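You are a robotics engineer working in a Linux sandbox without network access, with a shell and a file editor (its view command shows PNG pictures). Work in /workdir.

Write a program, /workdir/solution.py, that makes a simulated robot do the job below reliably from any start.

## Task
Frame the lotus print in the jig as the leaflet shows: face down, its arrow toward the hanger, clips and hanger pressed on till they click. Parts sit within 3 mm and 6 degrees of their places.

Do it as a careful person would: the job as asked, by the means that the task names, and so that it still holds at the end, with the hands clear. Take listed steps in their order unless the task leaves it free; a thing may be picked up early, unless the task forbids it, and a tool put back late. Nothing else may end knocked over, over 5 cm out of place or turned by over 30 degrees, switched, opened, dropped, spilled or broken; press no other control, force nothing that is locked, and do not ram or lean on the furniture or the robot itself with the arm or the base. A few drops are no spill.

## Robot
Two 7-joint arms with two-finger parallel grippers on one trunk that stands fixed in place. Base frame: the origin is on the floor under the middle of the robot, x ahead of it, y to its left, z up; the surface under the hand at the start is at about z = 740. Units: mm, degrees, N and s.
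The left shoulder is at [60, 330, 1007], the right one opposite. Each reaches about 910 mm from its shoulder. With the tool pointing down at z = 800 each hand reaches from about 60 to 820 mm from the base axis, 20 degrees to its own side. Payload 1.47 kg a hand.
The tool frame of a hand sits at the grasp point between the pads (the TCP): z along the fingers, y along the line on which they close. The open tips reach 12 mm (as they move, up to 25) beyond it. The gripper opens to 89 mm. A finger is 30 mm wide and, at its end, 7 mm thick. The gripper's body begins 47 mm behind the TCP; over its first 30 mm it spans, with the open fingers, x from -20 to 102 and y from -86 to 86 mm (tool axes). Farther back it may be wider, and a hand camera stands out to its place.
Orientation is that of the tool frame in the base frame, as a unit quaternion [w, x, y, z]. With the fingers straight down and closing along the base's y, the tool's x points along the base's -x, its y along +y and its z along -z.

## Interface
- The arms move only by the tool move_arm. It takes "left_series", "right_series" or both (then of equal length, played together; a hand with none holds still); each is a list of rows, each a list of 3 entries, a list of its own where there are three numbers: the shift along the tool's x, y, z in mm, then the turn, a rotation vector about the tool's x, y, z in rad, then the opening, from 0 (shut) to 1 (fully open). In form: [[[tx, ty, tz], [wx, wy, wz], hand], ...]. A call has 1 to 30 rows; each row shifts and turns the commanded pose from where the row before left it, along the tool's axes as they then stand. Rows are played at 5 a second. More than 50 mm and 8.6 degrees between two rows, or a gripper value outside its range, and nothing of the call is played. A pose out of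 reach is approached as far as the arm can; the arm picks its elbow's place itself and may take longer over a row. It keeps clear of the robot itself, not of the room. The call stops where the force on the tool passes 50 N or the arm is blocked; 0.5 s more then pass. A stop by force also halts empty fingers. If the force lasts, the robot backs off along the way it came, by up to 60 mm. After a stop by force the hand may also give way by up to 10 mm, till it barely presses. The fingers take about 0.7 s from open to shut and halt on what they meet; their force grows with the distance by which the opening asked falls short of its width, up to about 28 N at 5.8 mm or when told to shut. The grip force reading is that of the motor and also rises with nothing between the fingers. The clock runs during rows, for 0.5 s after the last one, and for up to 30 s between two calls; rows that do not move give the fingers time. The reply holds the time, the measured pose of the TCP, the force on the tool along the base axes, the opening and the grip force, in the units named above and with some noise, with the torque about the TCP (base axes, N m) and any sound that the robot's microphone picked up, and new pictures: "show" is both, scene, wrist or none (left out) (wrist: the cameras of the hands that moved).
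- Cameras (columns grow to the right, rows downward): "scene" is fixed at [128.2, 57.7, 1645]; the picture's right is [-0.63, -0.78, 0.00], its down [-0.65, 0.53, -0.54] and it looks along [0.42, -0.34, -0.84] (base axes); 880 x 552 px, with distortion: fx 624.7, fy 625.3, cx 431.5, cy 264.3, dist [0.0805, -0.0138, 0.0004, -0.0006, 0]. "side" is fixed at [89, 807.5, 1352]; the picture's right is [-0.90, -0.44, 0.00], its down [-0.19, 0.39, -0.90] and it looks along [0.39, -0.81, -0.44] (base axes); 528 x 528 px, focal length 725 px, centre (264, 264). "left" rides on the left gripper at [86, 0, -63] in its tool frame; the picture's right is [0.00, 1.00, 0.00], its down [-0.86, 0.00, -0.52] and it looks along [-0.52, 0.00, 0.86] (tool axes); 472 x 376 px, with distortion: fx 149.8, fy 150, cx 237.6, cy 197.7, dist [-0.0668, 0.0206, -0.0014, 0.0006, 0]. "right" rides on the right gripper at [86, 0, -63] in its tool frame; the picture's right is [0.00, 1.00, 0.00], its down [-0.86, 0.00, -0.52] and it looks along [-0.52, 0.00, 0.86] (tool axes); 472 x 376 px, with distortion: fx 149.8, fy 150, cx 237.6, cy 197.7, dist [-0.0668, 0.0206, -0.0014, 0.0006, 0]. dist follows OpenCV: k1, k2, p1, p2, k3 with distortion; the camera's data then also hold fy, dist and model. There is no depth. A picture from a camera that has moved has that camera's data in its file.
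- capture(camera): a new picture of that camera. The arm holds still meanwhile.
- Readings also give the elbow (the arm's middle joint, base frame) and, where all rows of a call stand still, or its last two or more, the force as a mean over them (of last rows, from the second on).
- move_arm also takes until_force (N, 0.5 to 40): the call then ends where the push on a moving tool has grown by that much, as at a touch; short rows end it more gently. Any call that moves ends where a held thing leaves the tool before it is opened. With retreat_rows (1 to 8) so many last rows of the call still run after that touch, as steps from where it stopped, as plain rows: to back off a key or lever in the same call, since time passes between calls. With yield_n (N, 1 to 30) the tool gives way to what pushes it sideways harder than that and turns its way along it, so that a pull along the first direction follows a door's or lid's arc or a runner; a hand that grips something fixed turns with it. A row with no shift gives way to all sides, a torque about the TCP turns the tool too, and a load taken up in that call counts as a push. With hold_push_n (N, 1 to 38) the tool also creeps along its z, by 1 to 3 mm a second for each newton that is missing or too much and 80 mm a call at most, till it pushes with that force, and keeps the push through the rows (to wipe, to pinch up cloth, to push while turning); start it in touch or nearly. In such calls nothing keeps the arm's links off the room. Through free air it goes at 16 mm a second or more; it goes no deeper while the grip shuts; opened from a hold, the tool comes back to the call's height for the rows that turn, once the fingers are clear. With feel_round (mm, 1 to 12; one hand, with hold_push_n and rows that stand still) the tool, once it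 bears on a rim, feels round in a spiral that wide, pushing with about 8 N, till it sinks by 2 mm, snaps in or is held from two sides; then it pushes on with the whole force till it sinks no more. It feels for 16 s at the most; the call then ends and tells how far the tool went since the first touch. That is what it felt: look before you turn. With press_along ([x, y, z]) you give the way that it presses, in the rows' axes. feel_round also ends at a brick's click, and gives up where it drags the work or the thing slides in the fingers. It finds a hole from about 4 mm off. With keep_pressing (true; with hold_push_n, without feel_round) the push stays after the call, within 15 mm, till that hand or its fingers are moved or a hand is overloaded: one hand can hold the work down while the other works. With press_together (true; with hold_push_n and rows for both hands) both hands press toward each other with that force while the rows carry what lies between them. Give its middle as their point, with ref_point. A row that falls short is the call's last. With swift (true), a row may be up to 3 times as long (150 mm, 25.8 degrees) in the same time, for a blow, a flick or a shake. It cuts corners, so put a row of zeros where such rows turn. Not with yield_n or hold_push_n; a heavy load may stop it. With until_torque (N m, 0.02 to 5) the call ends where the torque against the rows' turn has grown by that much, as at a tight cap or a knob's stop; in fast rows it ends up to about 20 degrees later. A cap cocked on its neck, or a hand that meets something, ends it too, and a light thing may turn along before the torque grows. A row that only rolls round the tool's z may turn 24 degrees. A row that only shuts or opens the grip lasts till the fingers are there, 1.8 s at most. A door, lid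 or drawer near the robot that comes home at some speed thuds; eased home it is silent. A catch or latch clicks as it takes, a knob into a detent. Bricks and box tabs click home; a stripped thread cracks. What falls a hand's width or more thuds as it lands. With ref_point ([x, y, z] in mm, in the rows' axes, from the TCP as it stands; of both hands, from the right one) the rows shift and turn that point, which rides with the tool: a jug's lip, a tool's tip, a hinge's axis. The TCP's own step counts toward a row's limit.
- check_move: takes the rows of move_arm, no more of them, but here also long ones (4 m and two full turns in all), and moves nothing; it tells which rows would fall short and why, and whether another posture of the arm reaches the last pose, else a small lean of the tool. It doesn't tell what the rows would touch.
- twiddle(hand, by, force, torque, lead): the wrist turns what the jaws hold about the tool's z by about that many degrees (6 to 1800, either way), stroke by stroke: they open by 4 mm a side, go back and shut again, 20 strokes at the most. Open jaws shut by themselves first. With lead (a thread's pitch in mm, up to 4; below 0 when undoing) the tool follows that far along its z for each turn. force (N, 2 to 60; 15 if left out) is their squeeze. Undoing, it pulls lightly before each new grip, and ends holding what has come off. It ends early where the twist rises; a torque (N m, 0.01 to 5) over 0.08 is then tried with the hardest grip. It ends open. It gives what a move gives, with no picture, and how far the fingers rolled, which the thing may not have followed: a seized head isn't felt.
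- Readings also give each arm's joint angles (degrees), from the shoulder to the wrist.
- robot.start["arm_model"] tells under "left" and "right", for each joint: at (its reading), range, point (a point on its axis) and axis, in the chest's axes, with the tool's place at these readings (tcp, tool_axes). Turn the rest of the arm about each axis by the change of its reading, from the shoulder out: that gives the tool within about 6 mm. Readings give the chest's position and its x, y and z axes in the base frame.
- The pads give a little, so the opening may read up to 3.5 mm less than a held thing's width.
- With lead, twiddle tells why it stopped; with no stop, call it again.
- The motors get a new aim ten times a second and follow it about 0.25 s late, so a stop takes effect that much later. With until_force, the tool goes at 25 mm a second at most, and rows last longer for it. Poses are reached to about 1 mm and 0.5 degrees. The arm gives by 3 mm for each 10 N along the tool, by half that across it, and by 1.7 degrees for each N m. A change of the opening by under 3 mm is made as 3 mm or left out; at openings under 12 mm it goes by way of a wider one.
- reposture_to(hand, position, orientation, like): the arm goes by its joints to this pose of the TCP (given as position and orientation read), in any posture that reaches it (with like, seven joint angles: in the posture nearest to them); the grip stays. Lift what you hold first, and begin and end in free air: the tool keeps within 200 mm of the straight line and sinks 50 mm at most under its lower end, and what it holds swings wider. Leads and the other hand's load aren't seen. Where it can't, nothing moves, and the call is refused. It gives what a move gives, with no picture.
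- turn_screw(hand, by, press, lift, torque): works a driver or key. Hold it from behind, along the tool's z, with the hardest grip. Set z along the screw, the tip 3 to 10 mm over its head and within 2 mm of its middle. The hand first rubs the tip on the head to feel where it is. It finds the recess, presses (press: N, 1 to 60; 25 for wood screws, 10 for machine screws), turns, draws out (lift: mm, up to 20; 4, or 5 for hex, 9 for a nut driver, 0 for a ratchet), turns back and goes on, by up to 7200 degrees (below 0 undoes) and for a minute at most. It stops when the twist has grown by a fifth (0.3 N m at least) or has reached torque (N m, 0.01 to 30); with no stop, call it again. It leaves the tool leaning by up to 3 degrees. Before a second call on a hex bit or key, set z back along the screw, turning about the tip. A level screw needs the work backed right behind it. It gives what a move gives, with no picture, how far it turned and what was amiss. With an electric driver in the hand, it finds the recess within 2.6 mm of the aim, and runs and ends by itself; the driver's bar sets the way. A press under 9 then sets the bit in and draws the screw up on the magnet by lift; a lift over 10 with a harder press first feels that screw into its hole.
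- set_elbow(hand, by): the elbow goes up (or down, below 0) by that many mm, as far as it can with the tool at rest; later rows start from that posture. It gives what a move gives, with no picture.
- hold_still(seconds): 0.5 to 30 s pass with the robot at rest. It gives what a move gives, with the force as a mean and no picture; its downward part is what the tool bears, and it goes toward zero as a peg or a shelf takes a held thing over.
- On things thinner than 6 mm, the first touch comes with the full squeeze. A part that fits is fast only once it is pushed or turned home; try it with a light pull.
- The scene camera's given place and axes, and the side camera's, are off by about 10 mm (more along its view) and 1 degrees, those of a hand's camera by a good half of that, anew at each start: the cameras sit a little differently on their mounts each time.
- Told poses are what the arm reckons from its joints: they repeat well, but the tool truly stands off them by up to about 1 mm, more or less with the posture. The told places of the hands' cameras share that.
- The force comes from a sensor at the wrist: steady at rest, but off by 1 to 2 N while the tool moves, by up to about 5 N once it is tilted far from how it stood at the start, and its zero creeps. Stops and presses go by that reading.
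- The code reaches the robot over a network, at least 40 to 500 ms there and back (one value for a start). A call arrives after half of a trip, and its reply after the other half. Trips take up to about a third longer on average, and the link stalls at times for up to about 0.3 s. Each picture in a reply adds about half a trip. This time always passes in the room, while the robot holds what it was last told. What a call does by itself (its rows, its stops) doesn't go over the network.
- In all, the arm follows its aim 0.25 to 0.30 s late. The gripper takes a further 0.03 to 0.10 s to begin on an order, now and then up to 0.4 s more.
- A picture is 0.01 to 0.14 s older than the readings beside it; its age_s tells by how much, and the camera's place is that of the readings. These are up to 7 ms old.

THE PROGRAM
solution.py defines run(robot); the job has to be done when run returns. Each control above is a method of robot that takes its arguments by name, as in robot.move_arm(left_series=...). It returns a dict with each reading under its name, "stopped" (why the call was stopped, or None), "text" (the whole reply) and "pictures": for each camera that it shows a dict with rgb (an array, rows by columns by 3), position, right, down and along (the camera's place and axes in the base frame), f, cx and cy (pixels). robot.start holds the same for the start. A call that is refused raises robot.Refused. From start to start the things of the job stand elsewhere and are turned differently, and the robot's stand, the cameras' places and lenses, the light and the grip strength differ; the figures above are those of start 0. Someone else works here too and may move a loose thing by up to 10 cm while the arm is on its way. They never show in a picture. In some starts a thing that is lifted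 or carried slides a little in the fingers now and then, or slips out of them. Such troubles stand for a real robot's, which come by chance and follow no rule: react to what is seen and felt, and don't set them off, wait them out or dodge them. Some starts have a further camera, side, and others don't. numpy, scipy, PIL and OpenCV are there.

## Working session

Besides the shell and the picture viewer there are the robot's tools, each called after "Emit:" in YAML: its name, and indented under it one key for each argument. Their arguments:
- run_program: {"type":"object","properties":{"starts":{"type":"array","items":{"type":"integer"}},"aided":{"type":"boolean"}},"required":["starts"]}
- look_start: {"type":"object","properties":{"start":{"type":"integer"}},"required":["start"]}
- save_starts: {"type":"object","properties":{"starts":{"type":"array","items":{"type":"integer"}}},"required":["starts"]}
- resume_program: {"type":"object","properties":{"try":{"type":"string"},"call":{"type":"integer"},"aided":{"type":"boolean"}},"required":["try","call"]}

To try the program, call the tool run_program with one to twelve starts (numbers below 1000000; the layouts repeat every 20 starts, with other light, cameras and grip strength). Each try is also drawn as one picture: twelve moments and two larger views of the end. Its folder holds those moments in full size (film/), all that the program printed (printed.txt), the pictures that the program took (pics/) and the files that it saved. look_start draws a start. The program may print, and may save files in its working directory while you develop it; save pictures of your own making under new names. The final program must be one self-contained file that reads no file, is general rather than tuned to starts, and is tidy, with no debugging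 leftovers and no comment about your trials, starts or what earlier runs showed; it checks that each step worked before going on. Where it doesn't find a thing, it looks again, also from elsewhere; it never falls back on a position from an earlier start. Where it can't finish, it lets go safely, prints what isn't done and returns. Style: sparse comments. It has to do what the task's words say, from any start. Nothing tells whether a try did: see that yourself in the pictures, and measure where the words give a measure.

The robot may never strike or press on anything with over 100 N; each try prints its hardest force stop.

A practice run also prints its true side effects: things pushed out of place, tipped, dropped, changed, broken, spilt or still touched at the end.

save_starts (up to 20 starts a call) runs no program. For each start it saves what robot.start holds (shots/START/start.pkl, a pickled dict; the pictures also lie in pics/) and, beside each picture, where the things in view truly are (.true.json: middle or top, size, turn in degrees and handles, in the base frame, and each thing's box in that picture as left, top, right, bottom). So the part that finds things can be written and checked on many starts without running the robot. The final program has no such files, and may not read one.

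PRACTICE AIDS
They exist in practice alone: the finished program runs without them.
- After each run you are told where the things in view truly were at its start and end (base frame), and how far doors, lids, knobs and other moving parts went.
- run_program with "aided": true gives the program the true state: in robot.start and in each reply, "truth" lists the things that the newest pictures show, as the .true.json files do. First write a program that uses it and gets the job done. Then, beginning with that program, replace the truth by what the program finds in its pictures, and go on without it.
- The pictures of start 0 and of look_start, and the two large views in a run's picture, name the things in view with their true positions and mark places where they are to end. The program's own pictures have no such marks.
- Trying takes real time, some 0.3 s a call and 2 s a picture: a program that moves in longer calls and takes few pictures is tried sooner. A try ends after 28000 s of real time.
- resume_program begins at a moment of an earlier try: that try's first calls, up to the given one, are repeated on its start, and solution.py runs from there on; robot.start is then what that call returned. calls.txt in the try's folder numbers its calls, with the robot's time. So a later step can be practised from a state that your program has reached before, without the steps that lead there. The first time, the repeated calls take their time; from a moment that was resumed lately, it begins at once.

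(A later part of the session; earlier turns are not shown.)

View /workdir/v/scenes0.png

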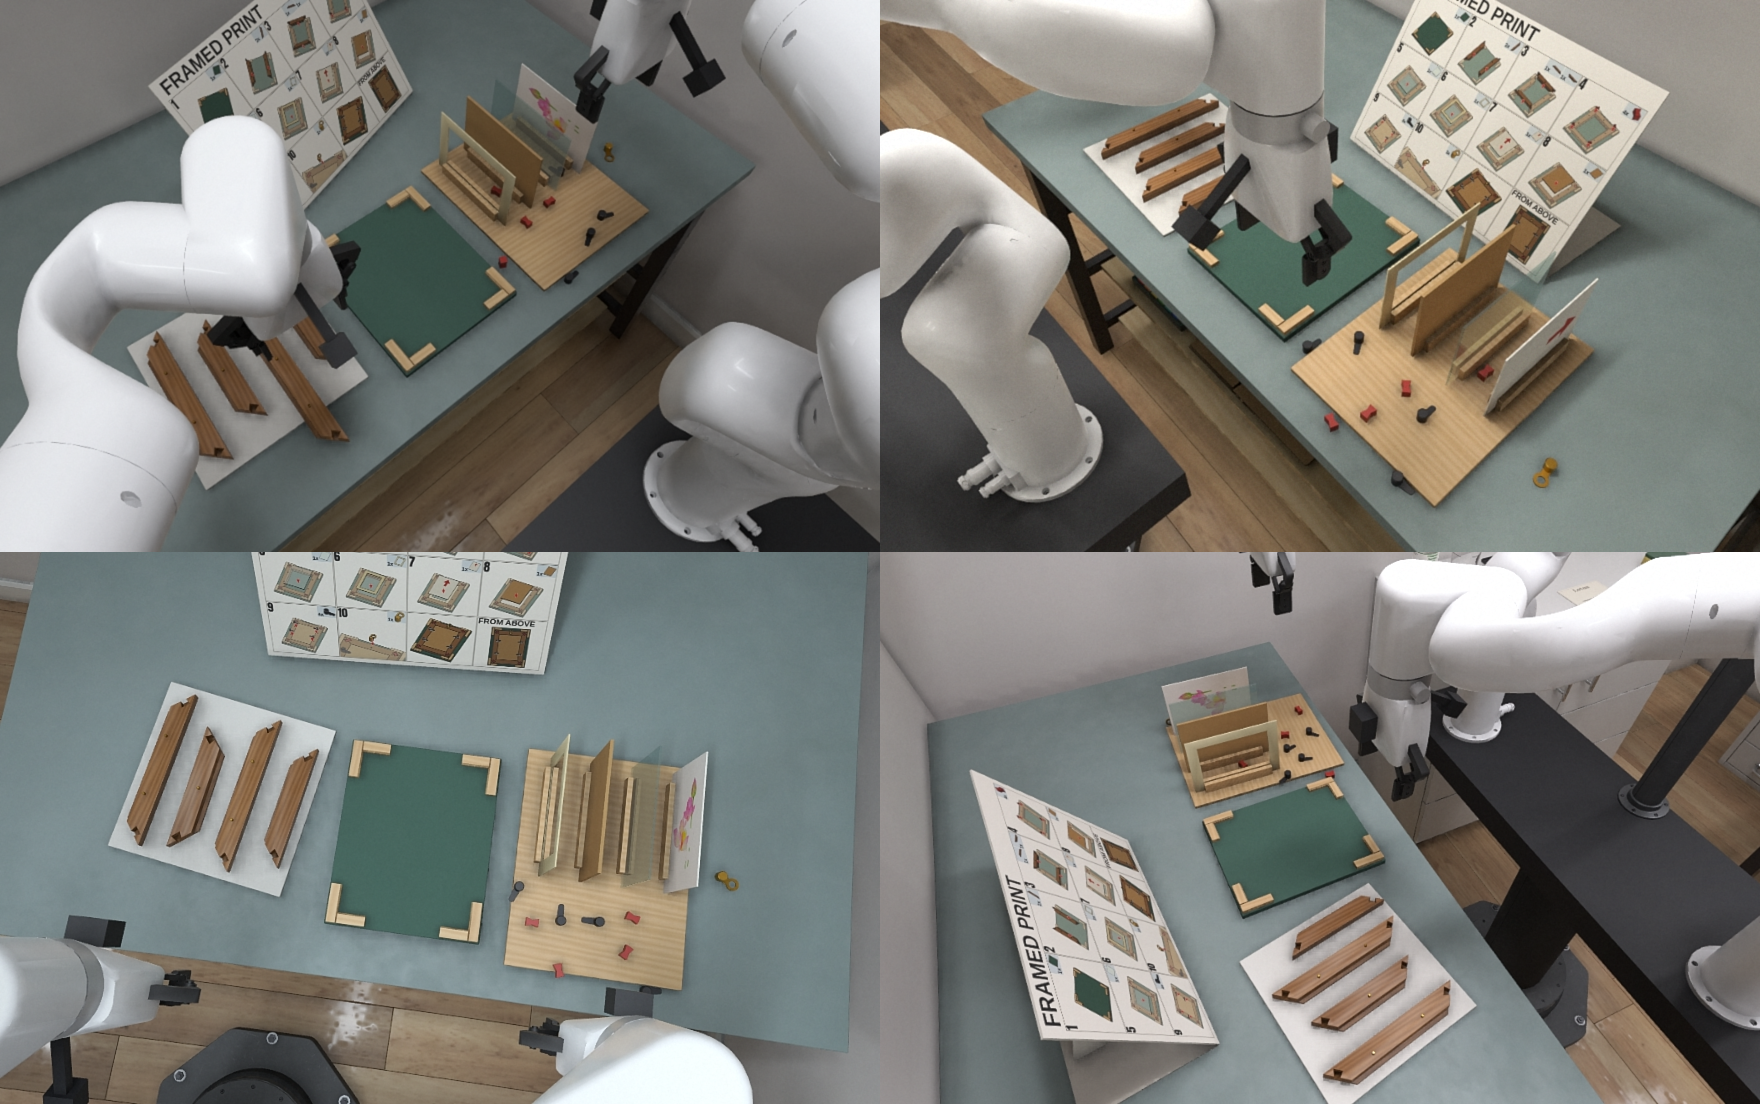

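```bash
cd /workdir; sed -n '120,400p' v/all_truth.txt | sed 's/\.0//g' | grep -v -e 'mount' -e 'pane'
```

```text
START 7 ['left.png', 'right.png', 'scene.png', 'side.png']
    black frame clip [428, -365, 755] [14, 31, 14] -90 0 [748, 762] 
    black frame clip [460, -317, 746] [14, 31, 14] -36 90 [737, 755] 
    black frame clip [502, -338, 755] [14, 31, 14] -35 0 [748, 762] 
    brown backing board [568, -435, 811] [127, 178, 4] 178 90 [748, 875] 
    green framing jig [508, -190, 750] [223, 274, 20] -90 0 [740, 760] 
    long frame bar [485, 188, 756] [236, 34, 21] 8 0 [746, 767] 
    long frame bar [503, 57, 756] [236, 34, 21] 8 0 [746, 767] 
    lotus print [568, -557, 811] [127, 178, 2] 90 92 [748, 875] 
    pinned short frame bar [494, 123, 756] [185, 34, 21] 8 0 [746, 767] 
    plain short frame bar [534, -1, 754] [185, 34, 16] 2 0 [746, 762] 
    red dovetail key [334, -362, 749] [18, 12, 12] 148 90 [740, 758] 
    red dovetail key [420, -418, 754] [18, 12, 12] 126 0 [748, 760] 
    red dovetail key [514, -405, 754] [18, 12, 12] -135 0 [748, 760] 
    red dovetail key [560, -405, 754] [18, 12, 12] -79 0 [748, 760] 
START 8 ['left.png', 'right.png', 'scene.png', 'side.png']
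    black frame clip [405, -570, 755] [14, 31, 14] 11 0 [748, 762] 
    black frame clip [468, -498, 755] [14, 31, 14] 138 0 [748, 762] 
    black frame clip [494, -551, 755] [14, 31, 14] 115 0 [748, 762] 
    brown backing board [618, -585, 811] [127, 178, 4] 177 90 [748, 875] 
    green framing jig [504, -335, 750] [223, 274, 20] 83 0 [740, 760] 
    long frame bar [525, 46, 756] [236, 34, 21] 4 0 [746, 767] 
    long frame bar [533, -86, 756] [236, 34, 21] 4 0 [746, 767] 
    lotus print [618, -706, 811] [127, 178, 2] 90 92 [748, 875] 
    pinned short frame bar [529, -20, 756] [185, 34, 21] 4 0 [746, 767] 
    plain short frame bar [538, -151, 754] [185, 34, 16] 4 0 [746, 762] 
    red dovetail key [389, -634, 750] [18, 12, 12] 34 30 [739, 760] 
    red dovetail key [451, -629, 754] [18, 12, 12] 178 0 [748, 760] 
    red dovetail key [483, -589, 754] [18, 12, 12] -34 0 [748, 760] 
    red dovetail key [533, -613, 754] [18, 12, 12] 51 0 [748, 760] 
START 9 ['left.png', 'right.png', 'scene.png', 'side.png']
    black frame clip [310, -603, 755] [14, 31, 14] -99 0 [748, 762] 
    black frame clip [374, -525, 755] [14, 31, 14] -93 0 [748, 762] 
    black frame clip [376, -478, 755] [14, 31, 14] -93 0 [748, 762] 
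    brown backing board [512, -556, 811] [127, 178, 4] 172 90 [748, 875] 
    green framing jig [458, -290, 750] [223, 274, 20] -90 0 [740, 760] 
    long frame bar [471, 78, 756] [236, 34, 21] 5 0 [746, 767] 
    long frame bar [483, -53, 756] [236, 34, 21] 5 0 [746, 767] 
    lotus print [505, -677, 811] [127, 178, 2] 87 92 [748, 875] 
    pinned short frame bar [458, 1, 756] [185, 34, 21] 6 0 [746, 767] 
    plain short frame bar [489, -119, 754] [185, 34, 16] 5 0 [746, 762] 
    red dovetail key [316, -569, 754] [18, 12, 12] -3 0 [748, 760] 
    red dovetail key [393, -612, 754] [18, 12, 12] -104 0 [748, 760] 
    red dovetail key [415, -515, 754] [18, 12, 12] -67 0 [748, 760] 
    red dovetail key [451, -435, 746] [18, 12, 12] 173 0 [740, 752] 
START 10 ['left.png', 'right.png', 'scene.png', 'side.png']
    black frame clip [378, -522, 755] [14, 31, 14] 72 0 [748, 762] 
    black frame clip [477, -318, 746] [14, 31, 14] -24 90 [737, 755] 
    black frame clip [552, -328, 746] [14, 31, 14] -9 90 [737, 755] 
    brown backing board [568, -435, 811] [127, 178, 4] 175 90 [748, 875] 
    green framing jig [508, -190, 750] [223, 274, 20] -90 0 [740, 760] 
    long frame bar [480, 51, 756] [236, 34, 21] -6 0 [746, 767] 
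    long frame bar [494, 182, 756] [236, 34, 21] -6 0 [746, 767] 
    lotus print [568, -557, 811] [127, 178, 2] 90 92 [748, 875] 
    pinned short frame bar [487, 117, 756] [185, 34, 21] -6 0 [746, 767] 
    plain short frame bar [472, -14, 754] [185, 34, 16] -6 0 [746, 762] 
    red dovetail key [338, -367, 746] [18, 12, 12] -13 0 [740, 752] 
    red dovetail key [373, -459, 754] [18, 12, 12] 0 0 [748, 760] 
    red dovetail key [378, -380, 754] [18, 12, 12] 121 0 [748, 760] 
    red dovetail key [406, -416, 754] [18, 12, 12] 6 0 [748, 760] 
START 11 ['left.png', 'right.png', 'scene.png', 'side.png']
    black frame clip [420, -437, 755] [14, 31, 14] 157 0 [748, 762] 
    black frame clip [554, -342, 755] [14, 31, 14] -32 0 [748, 762] 
    black frame clip [626, -343, 755] [14, 31, 14] -58 0 [748, 762] 
    brown backing board [618, -435, 811] [127, 178, 4] 177 90 [748, 875] 
    green framing jig [558, -190, 750] [223, 274, 20] -90 0 [740, 760] 
    long frame bar [575, 194, 756] [236, 34, 21] 11 0 [746, 767] 
    long frame bar [601, 65, 756] [236, 34, 21] 11 0 [746, 767] 
    lotus print [618, -557, 811] [127, 178, 2] 90 92 [748, 875] 
    pinned short frame bar [588, 129, 756] [185, 34, 21] 11 0 [746, 767] 
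    plain short frame bar [579, -15, 754] [185, 34, 16] -167 0 [746, 762] 
    red dovetail key [384, -482, 749] [18, 12, 12] -14 90 [740, 758] 
    red dovetail key [400, -529, 754] [18, 12, 12] -109 0 [748, 760] 
    red dovetail key [495, -524, 754] [18, 12, 12] -106 0 [748, 760] 
    red dovetail key [498, -476, 754] [18, 12, 12] -136 0 [748, 760] 
START 12 ['left.png', 'right.png', 'scene.png', 'side.png']
    black frame clip [362, -505, 755] [14, 31, 14] -152 0 [748, 762] 
    black frame clip [402, -363, 746] [14, 31, 14] 21 90 [737, 755] 
    black frame clip [422, -532, 755] [14, 31, 14] -57 0 [748, 762] 
    brown backing board [552, -483, 811] [127, 178, 4] 177 90 [748, 875] 
    green framing jig [508, -240, 750] [223, 274, 20] -90 0 [740, 760] 
    long frame bar [518, 140, 756] [236, 34, 21] -9 0 [746, 767] 
    long frame bar [544, -13, 756] [236, 34, 21] -8 0 [746, 767] 
    lotus print [551, -605, 811] [127, 178, 2] 89 92 [748, 875] 
    pinned short frame bar [507, 75, 756] [185, 34, 21] -9 0 [746, 767] 
    plain short frame bar [493, -66, 754] [185, 34, 16] 167 0 [746, 762] 
    red dovetail key [377, -423, 754] [18, 12, 12] 156 0 [748, 760] 
    red dovetail key [443, -454, 754] [18, 12, 12] -147 0 [748, 760] 
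    red dovetail key [503, -508, 754] [18, 12, 12] -164 0 [748, 760] 
    red dovetail key [534, -377, 746] [18, 12, 12] -16 90 [740, 752] 
START 13 ['left.png', 'right.png', 'scene.png', 'side.png']
    black frame clip [288, -437, 747] [14, 31, 14] 166 0 [740, 754] 
    black frame clip [392, -416, 755] [14, 31, 14] 99 0 [748, 762] 
    black frame clip [551, -360, 747] [14, 31, 14] 77 180 [740, 754] 
    brown backing board [518, -485, 811] [127, 178, 4] 172 90 [748, 875] 
    green framing jig [458, -240, 750] [223, 274, 20] -90 0 [740, 760] 
    long frame bar [479, 0, 756] [236, 34, 21] -5 0 [746, 767] 
    long frame bar [490, 132, 756] [236, 34, 21] -5 0 [746, 767] 
    lotus print [518, -607, 811] [127, 178, 2] 90 92 [748, 875] 
    pinned short frame bar [485, 66, 756] [185, 34, 21] -5 0 [746, 767] 
    plain short frame bar [474, -66, 754] [185, 34, 16] -5 0 [746, 762] 
    red dovetail key [282, -586, 746] [18, 12, 12] 97 90 [740, 752] 
    red dovetail key [291, -478, 750] [18, 12, 12] 141 36 [739, 762] 
    red dovetail key [382, -496, 754] [18, 12, 12] -21 0 [748, 760] 
    red dovetail key [522, -449, 754] [18, 12, 12] 7 0 [748, 760] 
START 14 ['left.png', 'right.png', 'scene.png', 'side.png']
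    black frame clip [420, -587, 755] [14, 31, 14] -152 0 [748, 762] 
    black frame clip [437, -521, 755] [14, 31, 14] -55 0 [748, 762] 
    black frame clip [479, -462, 755] [14, 31, 14] -90 0 [748, 762] 
    brown backing board [618, -485, 811] [127, 178, 4] 173 90 [748, 875] 
    green framing jig [558, -240, 750] [223, 274, 20] -90 0 [740, 760] 
    long frame bar [514, 0, 756] [236, 34, 21] -176 0 [746, 767] 
    long frame bar [572, 142, 756] [236, 34, 21] 4 0 [746, 767] 
    lotus print [618, -606, 811] [127, 178, 2] 90 92 [748, 875] 
    pinned short frame bar [577, 77, 756] [185, 34, 21] 4 0 [746, 767] 
    plain short frame bar [586, -55, 754] [185, 34, 16] 4 0 [746, 762] 
    red dovetail key [382, -512, 749] [18, 12, 12] -4 90 [740, 758] 
    red dovetail key [433, -427, 754] [18, 12, 12] 3 0 [748, 760] 
    red dovetail key [468, -401, 754] [18, 12, 12] 4 0 [748, 760] 
    red dovetail key [527, -577, 754] [18, 12, 12] -135 0 [748, 760] 
START 15 ['left.png', 'right.png', 'scene.png', 'side.png']
    black frame clip [438, -411, 755] [14, 31, 14] 160 0 [748, 762] 
    black frame clip [481, -337, 755] [14, 31, 14] 64 0 [748, 762] 
    black frame clip [562, -339, 755] [14, 31, 14] 3 0 [748, 762] 
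    brown backing board [568, -435, 811] [127, 178, 4] -179 90 [748, 875] 
    green framing jig [508, -190, 750] [223, 274, 20] -90 0 [740, 760] 
    long frame bar [465, 187, 756] [236, 34, 21] -2 0 [746, 767] 
    long frame bar [539, 53, 756] [236, 34, 21] -2 0 [746, 767] 
    lotus print [568, -557, 811] [127, 178, 2] 90 92 [748, 875] 
    pinned short frame bar [541, 119, 756] [185, 34, 21] -2 0 [746, 767] 
    plain short frame bar [537, -13, 754] [185, 34, 16] -2 0 [746, 762] 
    red dovetail key [341, -403, 750] [18, 12, 12] -36 35 [739, 761] 
    red dovetail key [373, -348, 754] [18, 12, 12] 46 0 [748, 760] 
    red dovetail key [430, -467, 754] [18, 12, 12] -149 0 [748, 760] 
    red dovetail key [571, -403, 754] [18, 12, 12] -95 0 [748, 760] 
START 16 ['left.png', 'right.png', 'scene.png', 'side.png']
    black frame clip [420, -474, 746] [14, 31, 14] 66 90 [737, 755] 
    black frame clip [591, -573, 755] [14, 31, 14] -104 0 [748, 762] 
    black frame clip [661, -373, 746] [14, 31, 14] -4 90 [737, 755] 
    brown backing board [668, -485, 811] [127, 178, 4] 174 90 [748, 875] 
    green framing jig [608, -240, 750] [223, 274, 20] -90 0 [740, 760] 
    long frame bar [604, 13, 756] [236, 34, 21] -1 0 [746, 767] 
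    long frame bar [607, 145, 756] [236, 34, 21] -1 0 [746, 767] 
    lotus print [668, -607, 811] [127, 178, 2] 90 92 [748, 875] 
    pinned short frame bar [605, 79, 756] [185, 34, 21] -1 0 [746, 767] 
    plain short frame bar [603, -53, 754] [185, 34, 16] -1 0 [746, 762] 
    red dovetail key [434, -585, 749] [18, 12, 12] -11 90 [740, 758] 
    red dovetail key [474, -463, 754] [18, 12, 12] 90 0 [748, 760] 
    red dovetail key [602, -450, 754] [18, 12, 12] 36 0 [748, 760] 
    red dovetail key [608, -374, 746] [18, 12, 12] -180 90 [740, 752] 
START 17 ['left.png', 'right.png', 'scene.png', 'side.png']
    black frame clip [456, -543, 755] [14, 31, 14] 88 0 [748, 762] 
    black frame clip [532, -526, 755] [14, 31, 14] 142 0 [748, 762] 
    black frame clip [630, -342, 755] [14, 31, 14] 1 0 [748, 762] 
    brown backing board [675, -444, 811] [127, 178, 4] 174 90 [748, 875] 
    green framing jig [608, -190, 750] [223, 274, 20] -90 0 [740, 760] 
    long frame bar [623, 182, 756] [236, 34, 21] 6 0 [746, 767] 
    long frame bar [636, 50, 756] [236, 34, 21] 6 0 [746, 767] 
    lotus print [671, -566, 811] [127, 178, 2] 88 92 [748, 875] 
    pinned short frame bar [626, 128, 756] [185, 34, 21] 5 0 [746, 767] 
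    plain short frame bar [605, -11, 754] [185, 34, 16] 11 0 [746, 762] 
    red dovetail key [533, -400, 754] [18, 12, 12] -6 0 [748, 760] 
    red dovetail key [553, -436, 754] [18, 12, 12] 136 0 [748, 760] 
    red dovetail key [590, -355, 754] [18, 12, 12] 162 0 [748, 760] 
    red dovetail key [600, -527, 754] [18, 12, 12] 68 0 [748, 760] 
START 18 ['left.png', 'right.png', 'scene.png', 'side.png']
    black frame clip [289, -385, 747] [14, 31, 14] -5 0 [740, 754] 
    black frame clip [324, -445, 755] [14, 31, 14] -80 0 [748, 762] 
    black frame clip [326, -516, 755] [14, 31, 14] 2 0 [748, 762] 
    brown backing board [518, -485, 811] [127, 178, 4] 173 90 [748, 875] 
    green framing jig [458, -240, 750] [223, 274, 20] -90 0 [740, 760] 
    long frame bar [435, -6, 756] [236, 34, 21] -1 0 [746, 767] 
    long frame bar [437, 126, 756] [236, 34, 21] -1 0 [746, 767] 
    lotus print [518, -607, 811] [127, 178, 2] 90 92 [748, 875] 
    pinned short frame bar [436, 60, 756] [185, 34, 21] -1 0 [746, 767] 
    plain short frame bar [434, -72, 754] [185, 34, 16] -1 0 [746, 762] 
    red dovetail key [290, -515, 750] [18, 12, 12] -1 37 [739, 760] 
    red dovetail key [373, -367, 746] [18, 12, 12] -4 180 [740, 752] 
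    red dovetail key [391, -458, 754] [18, 12, 12] 22 0 [748, 760] 
    red dovetail key [533, -450, 754] [18, 12, 12] 56 0 [748, 760] 
START 19 ['left.png', 'right.png', 'scene.png', 'side.png']
    black frame clip [335, -473, 747] [14, 31, 14] 170 0 [740, 754] 
    black frame clip [340, -432, 755] [14, 31, 14] 72 0 [748, 762] 
    black frame clip [501, -456, 755] [14, 31, 14] -103 0 [748, 762] 
    brown backing board [565, -488, 811] [127, 178, 4] 170 90 [748, 875] 
    green framing jig [508, -240, 750] [223, 274, 20] -90 0 [740, 760] 
    long frame bar [494, 12, 756] [236, 34, 21] -8 0 [746, 767] 
    long frame bar [512, 143, 756] [236, 34, 21] -8 0 [746, 767] 
    lotus print [570, -610, 811] [127, 178, 2] 92 92 [748, 875] 
    pinned short frame bar [503, 78, 756] [185, 34, 21] -8 0 [746, 767] 
    plain short frame bar [486, -53, 754] [185, 34, 16] -8 0 [746, 762] 
    red dovetail key [403, -447, 754] [18, 12, 12] -2 0 [748, 760] 
    red dovetail key [493, -517, 754] [18, 12, 12] -90 0 [748, 760] 
    red dovetail key [495, -384, 746] [18, 12, 12] 180 90 [740, 752] 
    red dovetail key [532, -385, 746] [18, 12, 12] -76 90 [740, 752] 
```

View /workdir/v/scenes1.png

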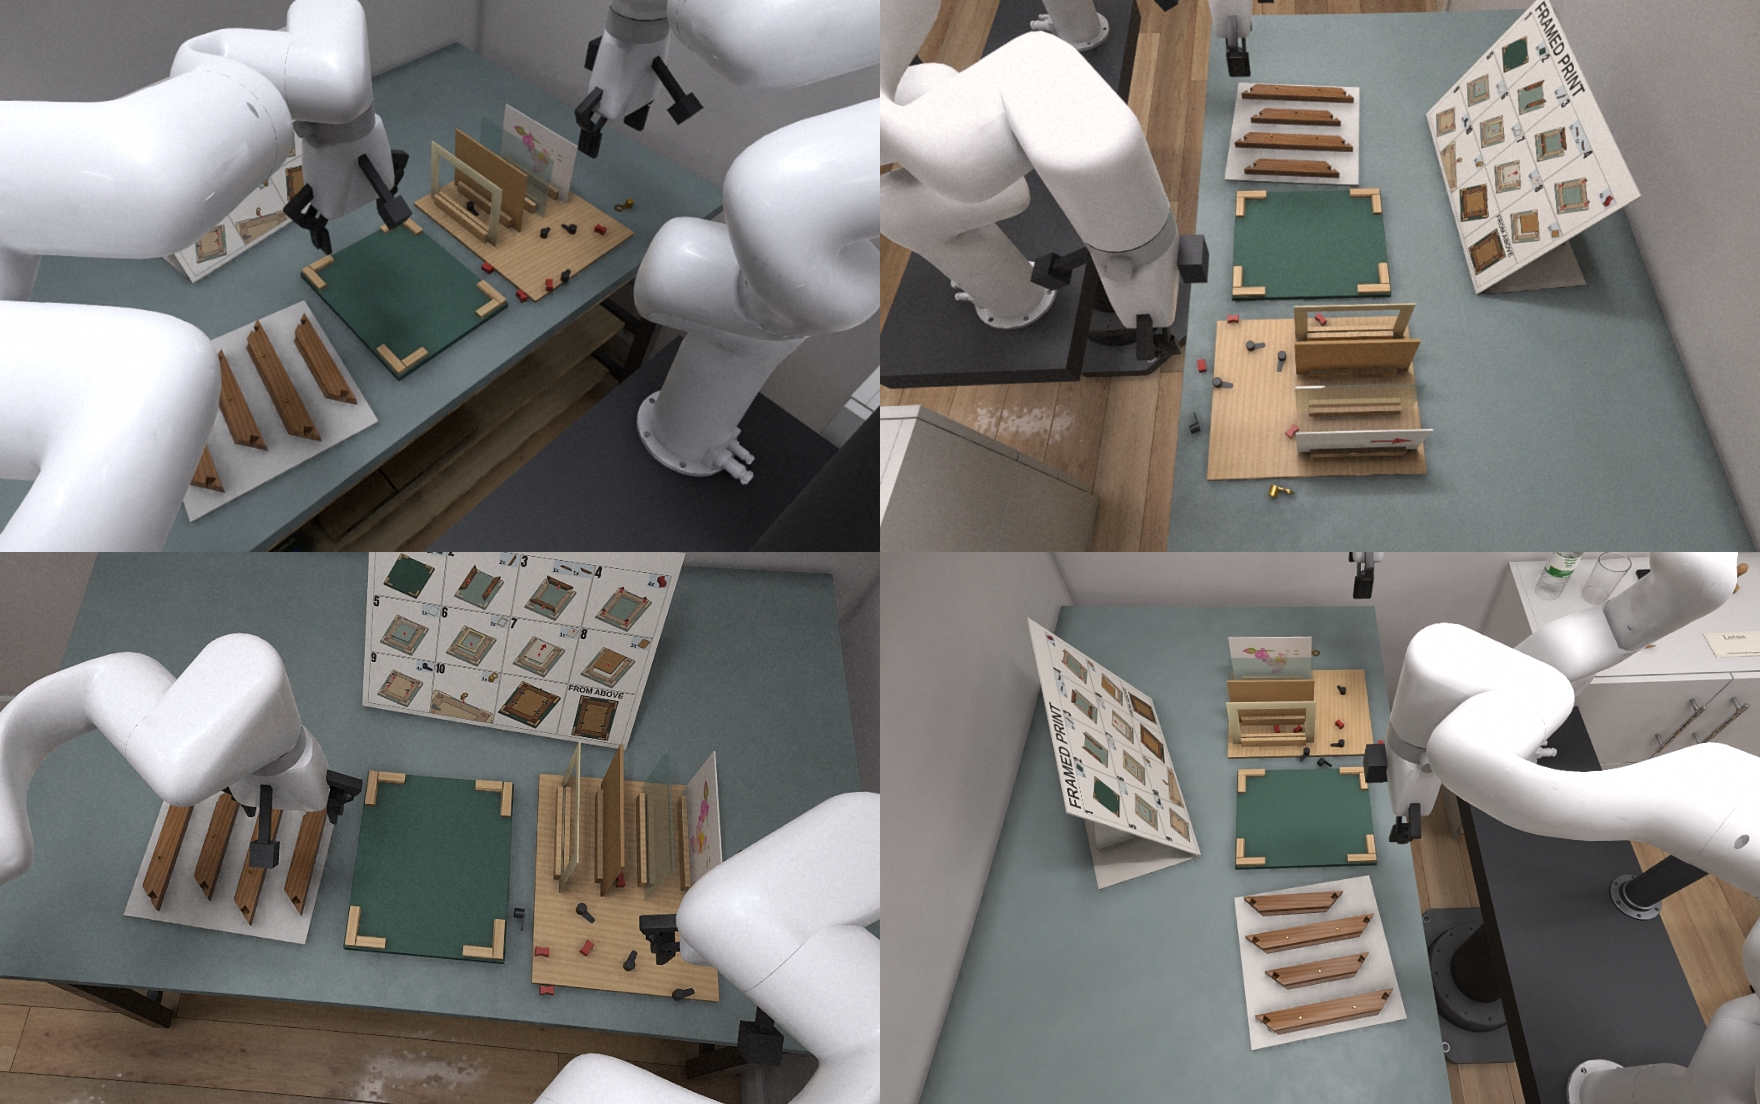

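View /workdir/v/scenes2.png

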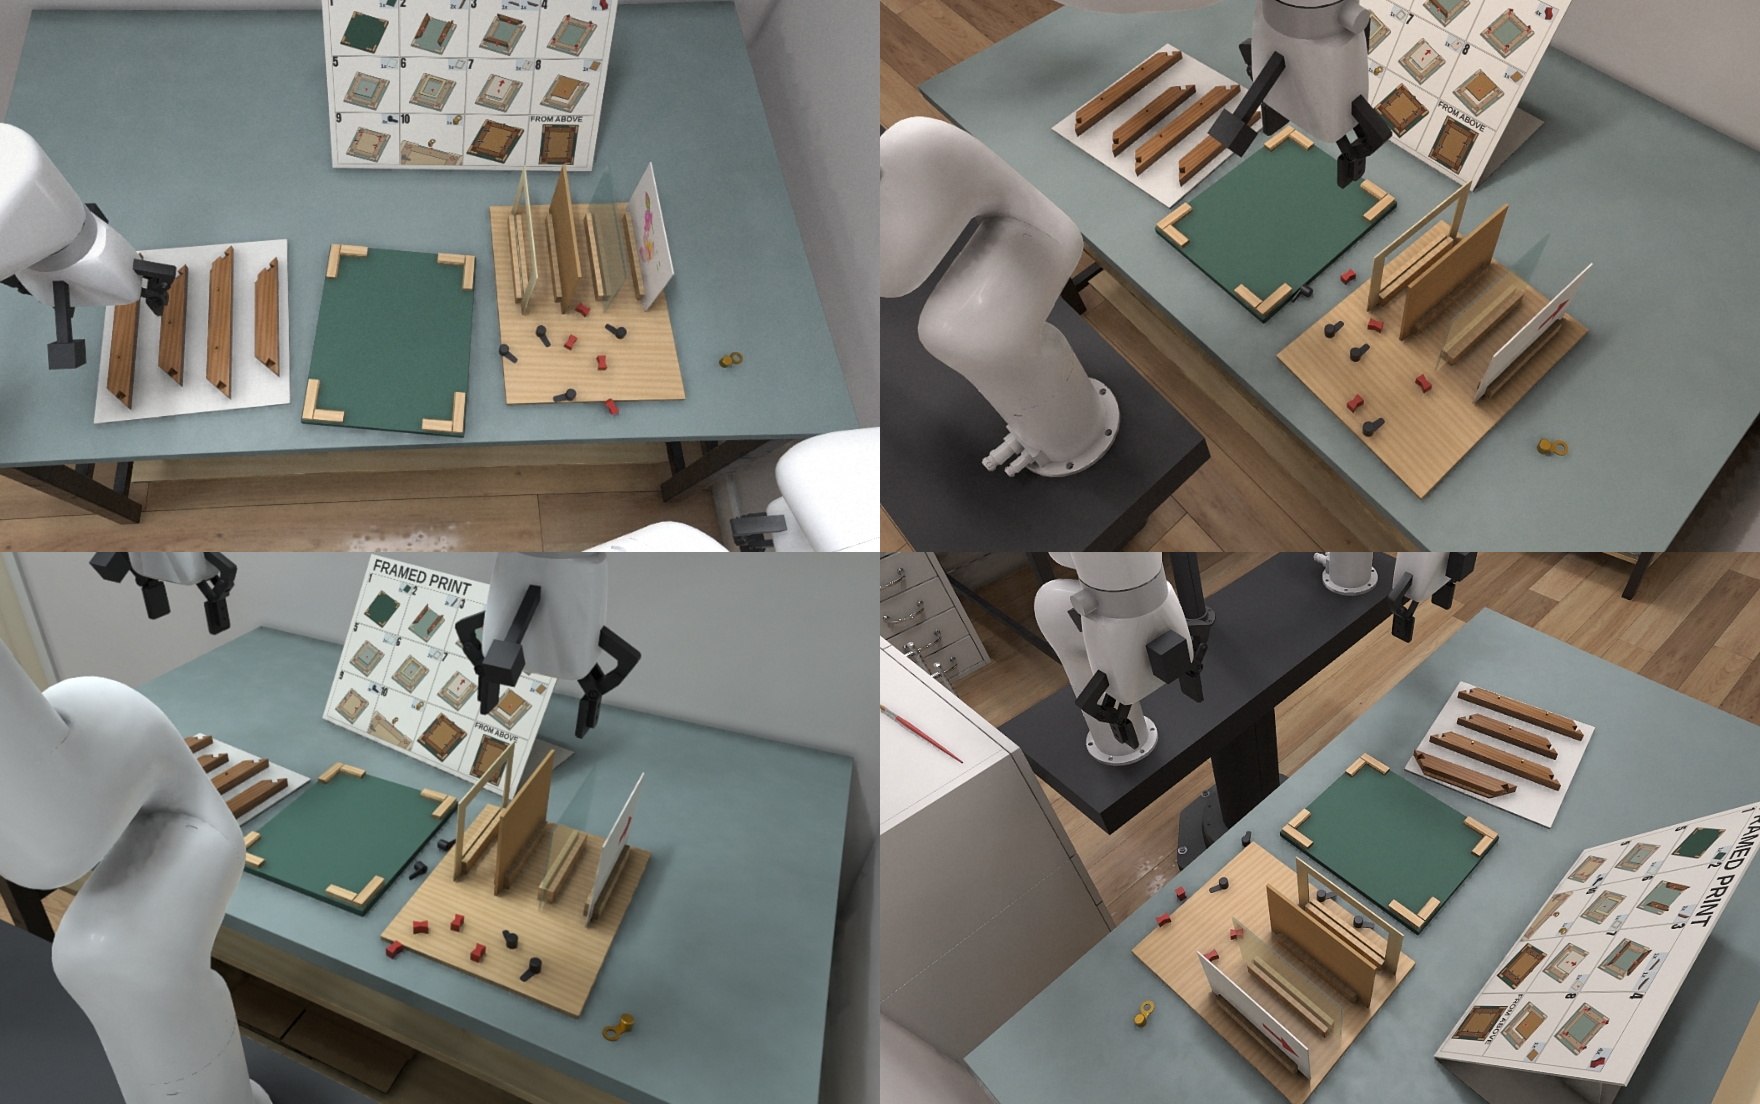

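```bash
mkdir -p /workdir/dev && cd /workdir && cat > dev/base.py <<'EOF'
import numpy as np, cv2, pickle, time
from scipy.spatial.transform import Rotation as Rot

def unit(v):
    v=np.asarray(v,float); return v/np.linalg.norm(v)
def rot(axis,deg): return Rot.from_rotvec(unit(axis)*np.radians(deg)).as_matrix()
DOWN=np.diag([-1.,1.,-1.])
def down(yaw=0,pitch=0,roll=0):
    return rot([0,0,1],yaw)@DOWN@rot([0,1,0],pitch)@rot([1,0,0],roll)
def pose_of(r,h):
    w,x,y,z=r[h+'_orientation']
    return np.array(r[h+'_position'],float),Rot.from_quat([x,y,z,w]).as_matrix()
class Bot:
    def __init__(s,robot):
        s.robot=robot; s.r=robot.start; s.open={h:min(1,s.r[h+'_grip_width']/88.8) for h in('left','right')}; s.shots=[]
    def pose(s,h): return pose_of(s.r,h)
    def rows(s,h,p,R,o,step=45,start=None):
        p0,R0=start or s.pose(h)
        w=Rot.from_matrix(R0.T@R).as_rotvec()
        n=max(1,int(np.ceil(max(np.linalg.norm(p-p0)/step,np.degrees(np.linalg.norm(w))/8))))
        out=[];Rc=R0
        for i in range(n):
            out.append([(Rc.T@(p-p0)/n).tolist(),(w/n).tolist(),float(o)]); Rc=Rc@Rot.from_rotvec(w/n).as_matrix()
        return out
    def go(s,h,p=None,R=None,o=None,step=45,**kw):
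        p0,R0=s.pose(h)
        p=p0 if p is None else np.asarray(p,float); R=R0 if R is None else R
        if o is not None: s.open[h]=o
        rows=s.rows(h,p,R,s.open[h],step)
        for i in range(0,len(rows),30):
            s.r=s.robot.move_arm(**{h+'_series':rows[i:i+30]},**kw)
            if s.r['stopped']: print('stopped',s.r['stopped']); break
        q,Q=s.pose(h)
        print('go',h,p.round(1),'err',(q-p).round(2),np.degrees(Rot.from_matrix(Q@R.T).as_rotvec()).round(2),'t',s.r['time_s'],'w',s.r[h+'_grip_width'],s.r[h+'_joint angles'],s.r[h+'_ft_force'])
        return s.r
    def snap(s,cam,tag=''):
        r=s.robot.capture(camera=cam)
        pic=dict(r['pictures'][cam]); pic['tag']=tag; pic['cam']=cam
        pic['reading']={k:v for k,v in s.r.items() if k not in('pictures','text','arm_model')}
        pic['truth']=r.get('truth')
        s.shots.append(pic); return pic
    def save(s): pickle.dump(s.shots,open('shots.pkl','wb'))
CAM=np.array([86,0,-63.]); CAM_ALONG=unit([-0.5169,0,0.8561])
def look_pose(target,R,dist):
    return np.asarray(target,float)-R@(CAM+dist*CAM_ALONG)
EOF
cat > dev/e1.py <<'EOF'
def run(robot):
    import os
    print(os.getcwd(), os.listdir('.'))
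    b=Bot(robot)
    r=robot.capture(camera='scene'); print(r.keys()); print(r['text'])
    b.go('left',[400,300,1000],down(0))
    print(b.r['text'])
    b.go('right',[500,-290,1000],down(0))
    b.snap('right','over')
    b.snap('scene','over')
    for y in (-180,-290,-400):
        b.go('right',[660,y,960],down(0,-25))
        b.snap('right','leaf')
    b.go('right',[520,-290,950],down(0))
    b.save()
EOF
cat dev/base.py dev/e1.py > solution.py; python3 -c "
import sys; sys.path.insert(0,'dev')
from base import *
print(down(0,-25)[:,2], down(0,25)[:,2])
import json
d=pickle.load(open('shots/1/start.pkl','rb')); print(d['text'])
"
```

```text
[ 0.42261826  0.         -0.90630779] [-0.42261826  0.         -0.90630779]
time_s: 0.0
left_position: [515.7, -13.7, 1042.9]
left_orientation: [0.0, 0.0, 1.0, 0.0]
left_ft_force: [0.0, 0.0, 0.0]
left_moment: [0.0, 0.0, 0.0]
left_grip_width: 88.7
left_finger_force: 0.1
left_joint angles: [27.8, 19.2, 11.8, 80.1, -3.9, 81.1, -140.5]
left_elbow: [182.8, 252.9, 1267.0]
right_position: [317.8, -473.3, 1038.9]
right_orientation: [0.0, 0.0, 1.0, 0.001]
right_ft_force: [0.0, 0.0, 0.0]
right_moment: [0.0, 0.0, 0.0]
right_grip_width: 88.7
right_finger_force: 0.0
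right_joint angles: [-56.6, -39.4, 20.1, 136.9, 12.8, 81.0, 137.2]
right_elbow: [-6.0, -196.1, 1265.0]
chest position: [0.0, 0.1, 1007.2]
chest axes: [[1.0, 0.0004, 0.0], [-0.0004, 1.0, 0.0], [0.0, 0.0, 1.0]]
```

Emit:
run_program:
  starts: [1]
  aided: true

```text
start 1: the program ran to its end; ended at 14 s after 12 calls; force stops 0; side effects: none; picture: runs/002_start1/film.png
truly, at the start (base frame, mm): green framing jig middle [508.0, -290.0, 750.0], turned -90.0 degrees; long frame bar middle [506.0, 93.0, 756.0], turned -3.0 degrees; pinned short frame bar middle [502.0, 27.0, 756.0], turned -3.0 degrees; long frame bar middle [498.0, -39.0, 756.0], turned -3.0 degrees; plain short frame bar middle [495.0, -105.0, 754.0], turned -3.0 degrees; clear pane middle [568.0, -597.0, 812.0], turned 90.0 degrees; cream window mount middle [568.0, -477.0, 811.0], turned 90.0 degrees; lotus print middle [568.0, -657.0, 811.0], turned 90.0 degrees; brown backing board middle [568.0, -535.0, 811.0], turned 174.0 degrees; red dovetail key middle [434.0, -566.0, 754.0], turned 43.0 degrees; red dovetail key middle [527.0, -619.0, 754.0], turned -1.0 degrees; red dovetail key middle [373.0, -559.0, 754.0], turned 0.0 degrees; red dovetail key middle [334.0, -534.0, 746.0], turned -109.0 degrees; black frame clip middle [396.0, -431.0, 747.0], turned -90.0 degrees; black frame clip middle [438.0, -475.0, 755.0], turned 126.0 degrees; black frame clip middle [342.0, -647.0, 747.0], turned -172.0 degrees
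truly, at the end (base frame, mm): green framing jig middle [508.0, -290.0, 750.0], turned -90.0 degrees; long frame bar middle [506.0, 93.0, 756.0], turned -3.0 degrees; pinned short frame bar middle [502.0, 27.0, 756.0], turned -3.0 degrees; long frame bar middle [498.0, -39.0, 756.0], turned -3.0 degrees; plain short frame bar middle [495.0, -105.0, 754.0], turned -3.0 degrees; clear pane middle [568.0, -597.0, 812.0], turned 90.0 degrees; cream window mount middle [568.0, -477.0, 811.0], turned 90.0 degrees; lotus print middle [568.0, -657.0, 811.0], turned 90.0 degrees; brown backing board middle [568.0, -535.0, 811.0], turned 174.0 degrees; red dovetail key middle [434.0, -566.0, 754.0], turned 43.0 degrees; red dovetail key middle [527.0, -619.0, 754.0], turned -1.0 degrees; red dovetail key middle [373.0, -559.0, 754.0], turned 0.0 degrees; red dovetail key middle [334.0, -534.0, 746.0], turned -109.0 degrees; black frame clip middle [396.0, -431.0, 747.0], turned -90.0 degrees; black frame clip middle [438.0, -475.0, 755.0], turned 126.0 degrees; black frame clip middle [342.0, -647.0, 747.0], turned -172.0 degrees
/workdir/runs/002_start1 ['.link', 'solution.py', 'printed.txt', 'pics']
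dict_keys(['stopped', 'text', 'taken', 'truth', 'pictures'])
taken
go left [ 400.  300. 1000.] err [-1.  -0.9  0. ] [0.   0.   0.11] t 2.7 w 88.7 [11.5, -26.7, -5.4, 136.8, -2.6, 69.8, -172.4] [0.4, -0.4, 0.0]
time_s: 2.7
left_position: [399.0, 299.1, 1000.0]
left_orientation: [0.0, -0.001, 1.0, 0.0]
left_ft_force: [0.4, -0.4, 0.0]
left_moment: [0.05, 0.05, 0.0]
left_grip_width: 88.7
left_finger_force: 0.1
left_joint angles: [11.5, -26.7, -5.4, 136.8, -2.6, 69.8, -172.4]
left_elbow: [-22.1, 352.0, 1291.9]
right_position: [317.9, -473.3, 1038.9]
right_orientation: [0.0, 0.0, 1.0, 0.001]
right_ft_force: [-0.2, -0.1, 0.0]
right_moment: [0.01, -0.04, -0.01]
right_grip_width: 88.7
right_finger_force: 0.1
right_joint angles: [-56.6, -39.4, 20.1, 136.9, 12.8, 81.0, 137.2]
right_elbow: [-6.2, -197.2, 1265.1]
left joints allow a turn about the tool's z of: [70.0, -360.0]
chest position: [0.0, 0.1, 1007.2]
chest axes: [[1.0, 0.0001, 0.0], [-0.0001, 1.0, 0.0], [0.0, 0.0, 1.0]]
go right [ 500. -290. 1000.] err [ 0.1 -0.5  0.3] [0.23 0.   0.  ] t 4.8 w 88.7 [-57.1, -12.6, 57.7, 118.3, 11.6, 69.0, 175.7] [-0.2, 0.2, 0.3]
go right [ 660. -180.  960.] err [ 0.2  0.1 -1.1] [-0.4   0.04 -0.32] t 7.2 w 88.7 [-101.1, -38.3, 105.2, 106.9, 45.8, 42.8, 167.0] [0.0, 0.2, 0.3]
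go right [ 660. -290.  960.] err [ 0.6  0.9 -0.3] [0.31 0.04 0.19] t 8.8 w 88.7 [-109.3, -31.6, 105.1, 111.8, 46.8, 40.6, 153.4] [0.1, 0.2, 0.1]
go right [ 660. -400.  960.] err [ 0.4 -0.4  1. ] [-0.05 -0.07  0.22] t 11.2 w 88.7 [-123.9, -29.1, 108.2, 110.7, 48.8, 42.2, 140.4] [0.1, 0.1, -0.1]
go right [ 520. -290.  950.] err [ 0.4 -1.3 -0.5] [-0.11 -0.11 -0.11] t 13.8 w 88.7 [-89.9, -29.3, 84.6, 118.8, 31.7, 67.5, 160.8] [0.1, 0.3, 0.0]
```

```bash
cd /workdir; ls -la runs/002_start1 runs/002_start1/pics; cat runs/002_start1/calls.txt; python3 -c "
from PIL import Image
import glob
fs=sorted(glob.glob('runs/002_start1/pics/*right.png'))[-4:]
W=Image.new('RGB',(1888,1504))
for i,f in enumerate(fs):
    W.paste(Image.open(f).rotate(180).resize((944,752),Image.LANCZOS),((i%2)*944,(i//2)*752))
W.save('v/a.png')
"
```

```text
runs/002_start1:
total 4792
drwxr-xr-x 4 agent agent    4096 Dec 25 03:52 .
drwxr-xr-x 3 agent agent    4096 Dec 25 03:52 ..
-rw-r--r-- 1 agent agent     204 Jan  1  1970 calls.txt
drwxr-xr-x 2 agent agent    4096 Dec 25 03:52 film
-rw-r--r-- 1 agent agent 1259605 Jan  1  1970 film.png
drwxr-xr-x 2 agent agent    4096 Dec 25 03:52 pics
-rw-r--r-- 1 agent agent    1788 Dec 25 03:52 printed.txt
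-rw-r--r-- 1 agent agent 3614877 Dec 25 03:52 shots.pkl
-rw-r--r-- 1 agent agent    2742 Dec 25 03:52 solution.py

runs/002_start1/pics:
total 4016
drwxr-xr-x 2 agent agent   4096 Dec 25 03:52 .
drwxr-xr-x 4 agent agent   4096 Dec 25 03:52 ..
-rw-r--r-- 1 agent agent    273 Jan  1  1970 000_left.json
-rw-r--r-- 1 agent agent 272929 Jan  1  1970 000_left.png
-rw-r--r-- 1 agent agent    272 Jan  1  1970 000_right.json
-rw-r--r-- 1 agent agent 233175 Jan  1  1970 000_right.png
-rw-r--r-- 1 agent agent    273 Jan  1  1970 000_scene.json
-rw-r--r-- 1 agent agent 720096 Jan  1  1970 000_scene.png
-rw-r--r-- 1 agent agent    196 Jan  1  1970 000_side.json
-rw-r--r-- 1 agent agent 429976 Jan  1  1970 000_side.png
-rw-r--r-- 1 agent agent    273 Jan  1  1970 001_scene.json
-rw-r--r-- 1 agent agent 719782 Jan  1  1970 001_scene.png
-rw-r--r-- 1 agent agent    273 Jan  1  1970 004_right.json
-rw-r--r-- 1 agent agent 244868 Jan  1  1970 004_right.png
-rw-r--r-- 1 agent agent    272 Jan  1  1970 005_scene.json
-rw-r--r-- 1 agent agent 723451 Jan  1  1970 005_scene.png
-rw-r--r-- 1 agent agent    273 Jan  1  1970 007_right.json
-rw-r--r-- 1 agent agent 235355 Jan  1  1970 007_right.png
-rw-r--r-- 1 agent agent    273 Jan  1  1970 009_right.json
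-rw-r--r-- 1 agent agent 239881 Jan  1  1970 009_right.png
-rw-r--r-- 1 agent agent    269 Jan  1  1970 012_right.json
-rw-r--r-- 1 agent agent 231378 Jan  1  1970 012_right.png
1 0.1 s capture
2 2.7 s move_arm
3 4.8 s move_arm
4 5.0 s capture
5 5.2 s capture
6 7.2 s move_arm
7 7.4 s capture
8 8.8 s move_arm
9 8.9 s capture
10 11.2 s move_arm
11 11.3 s capture
12 13.8 s move_arm
```

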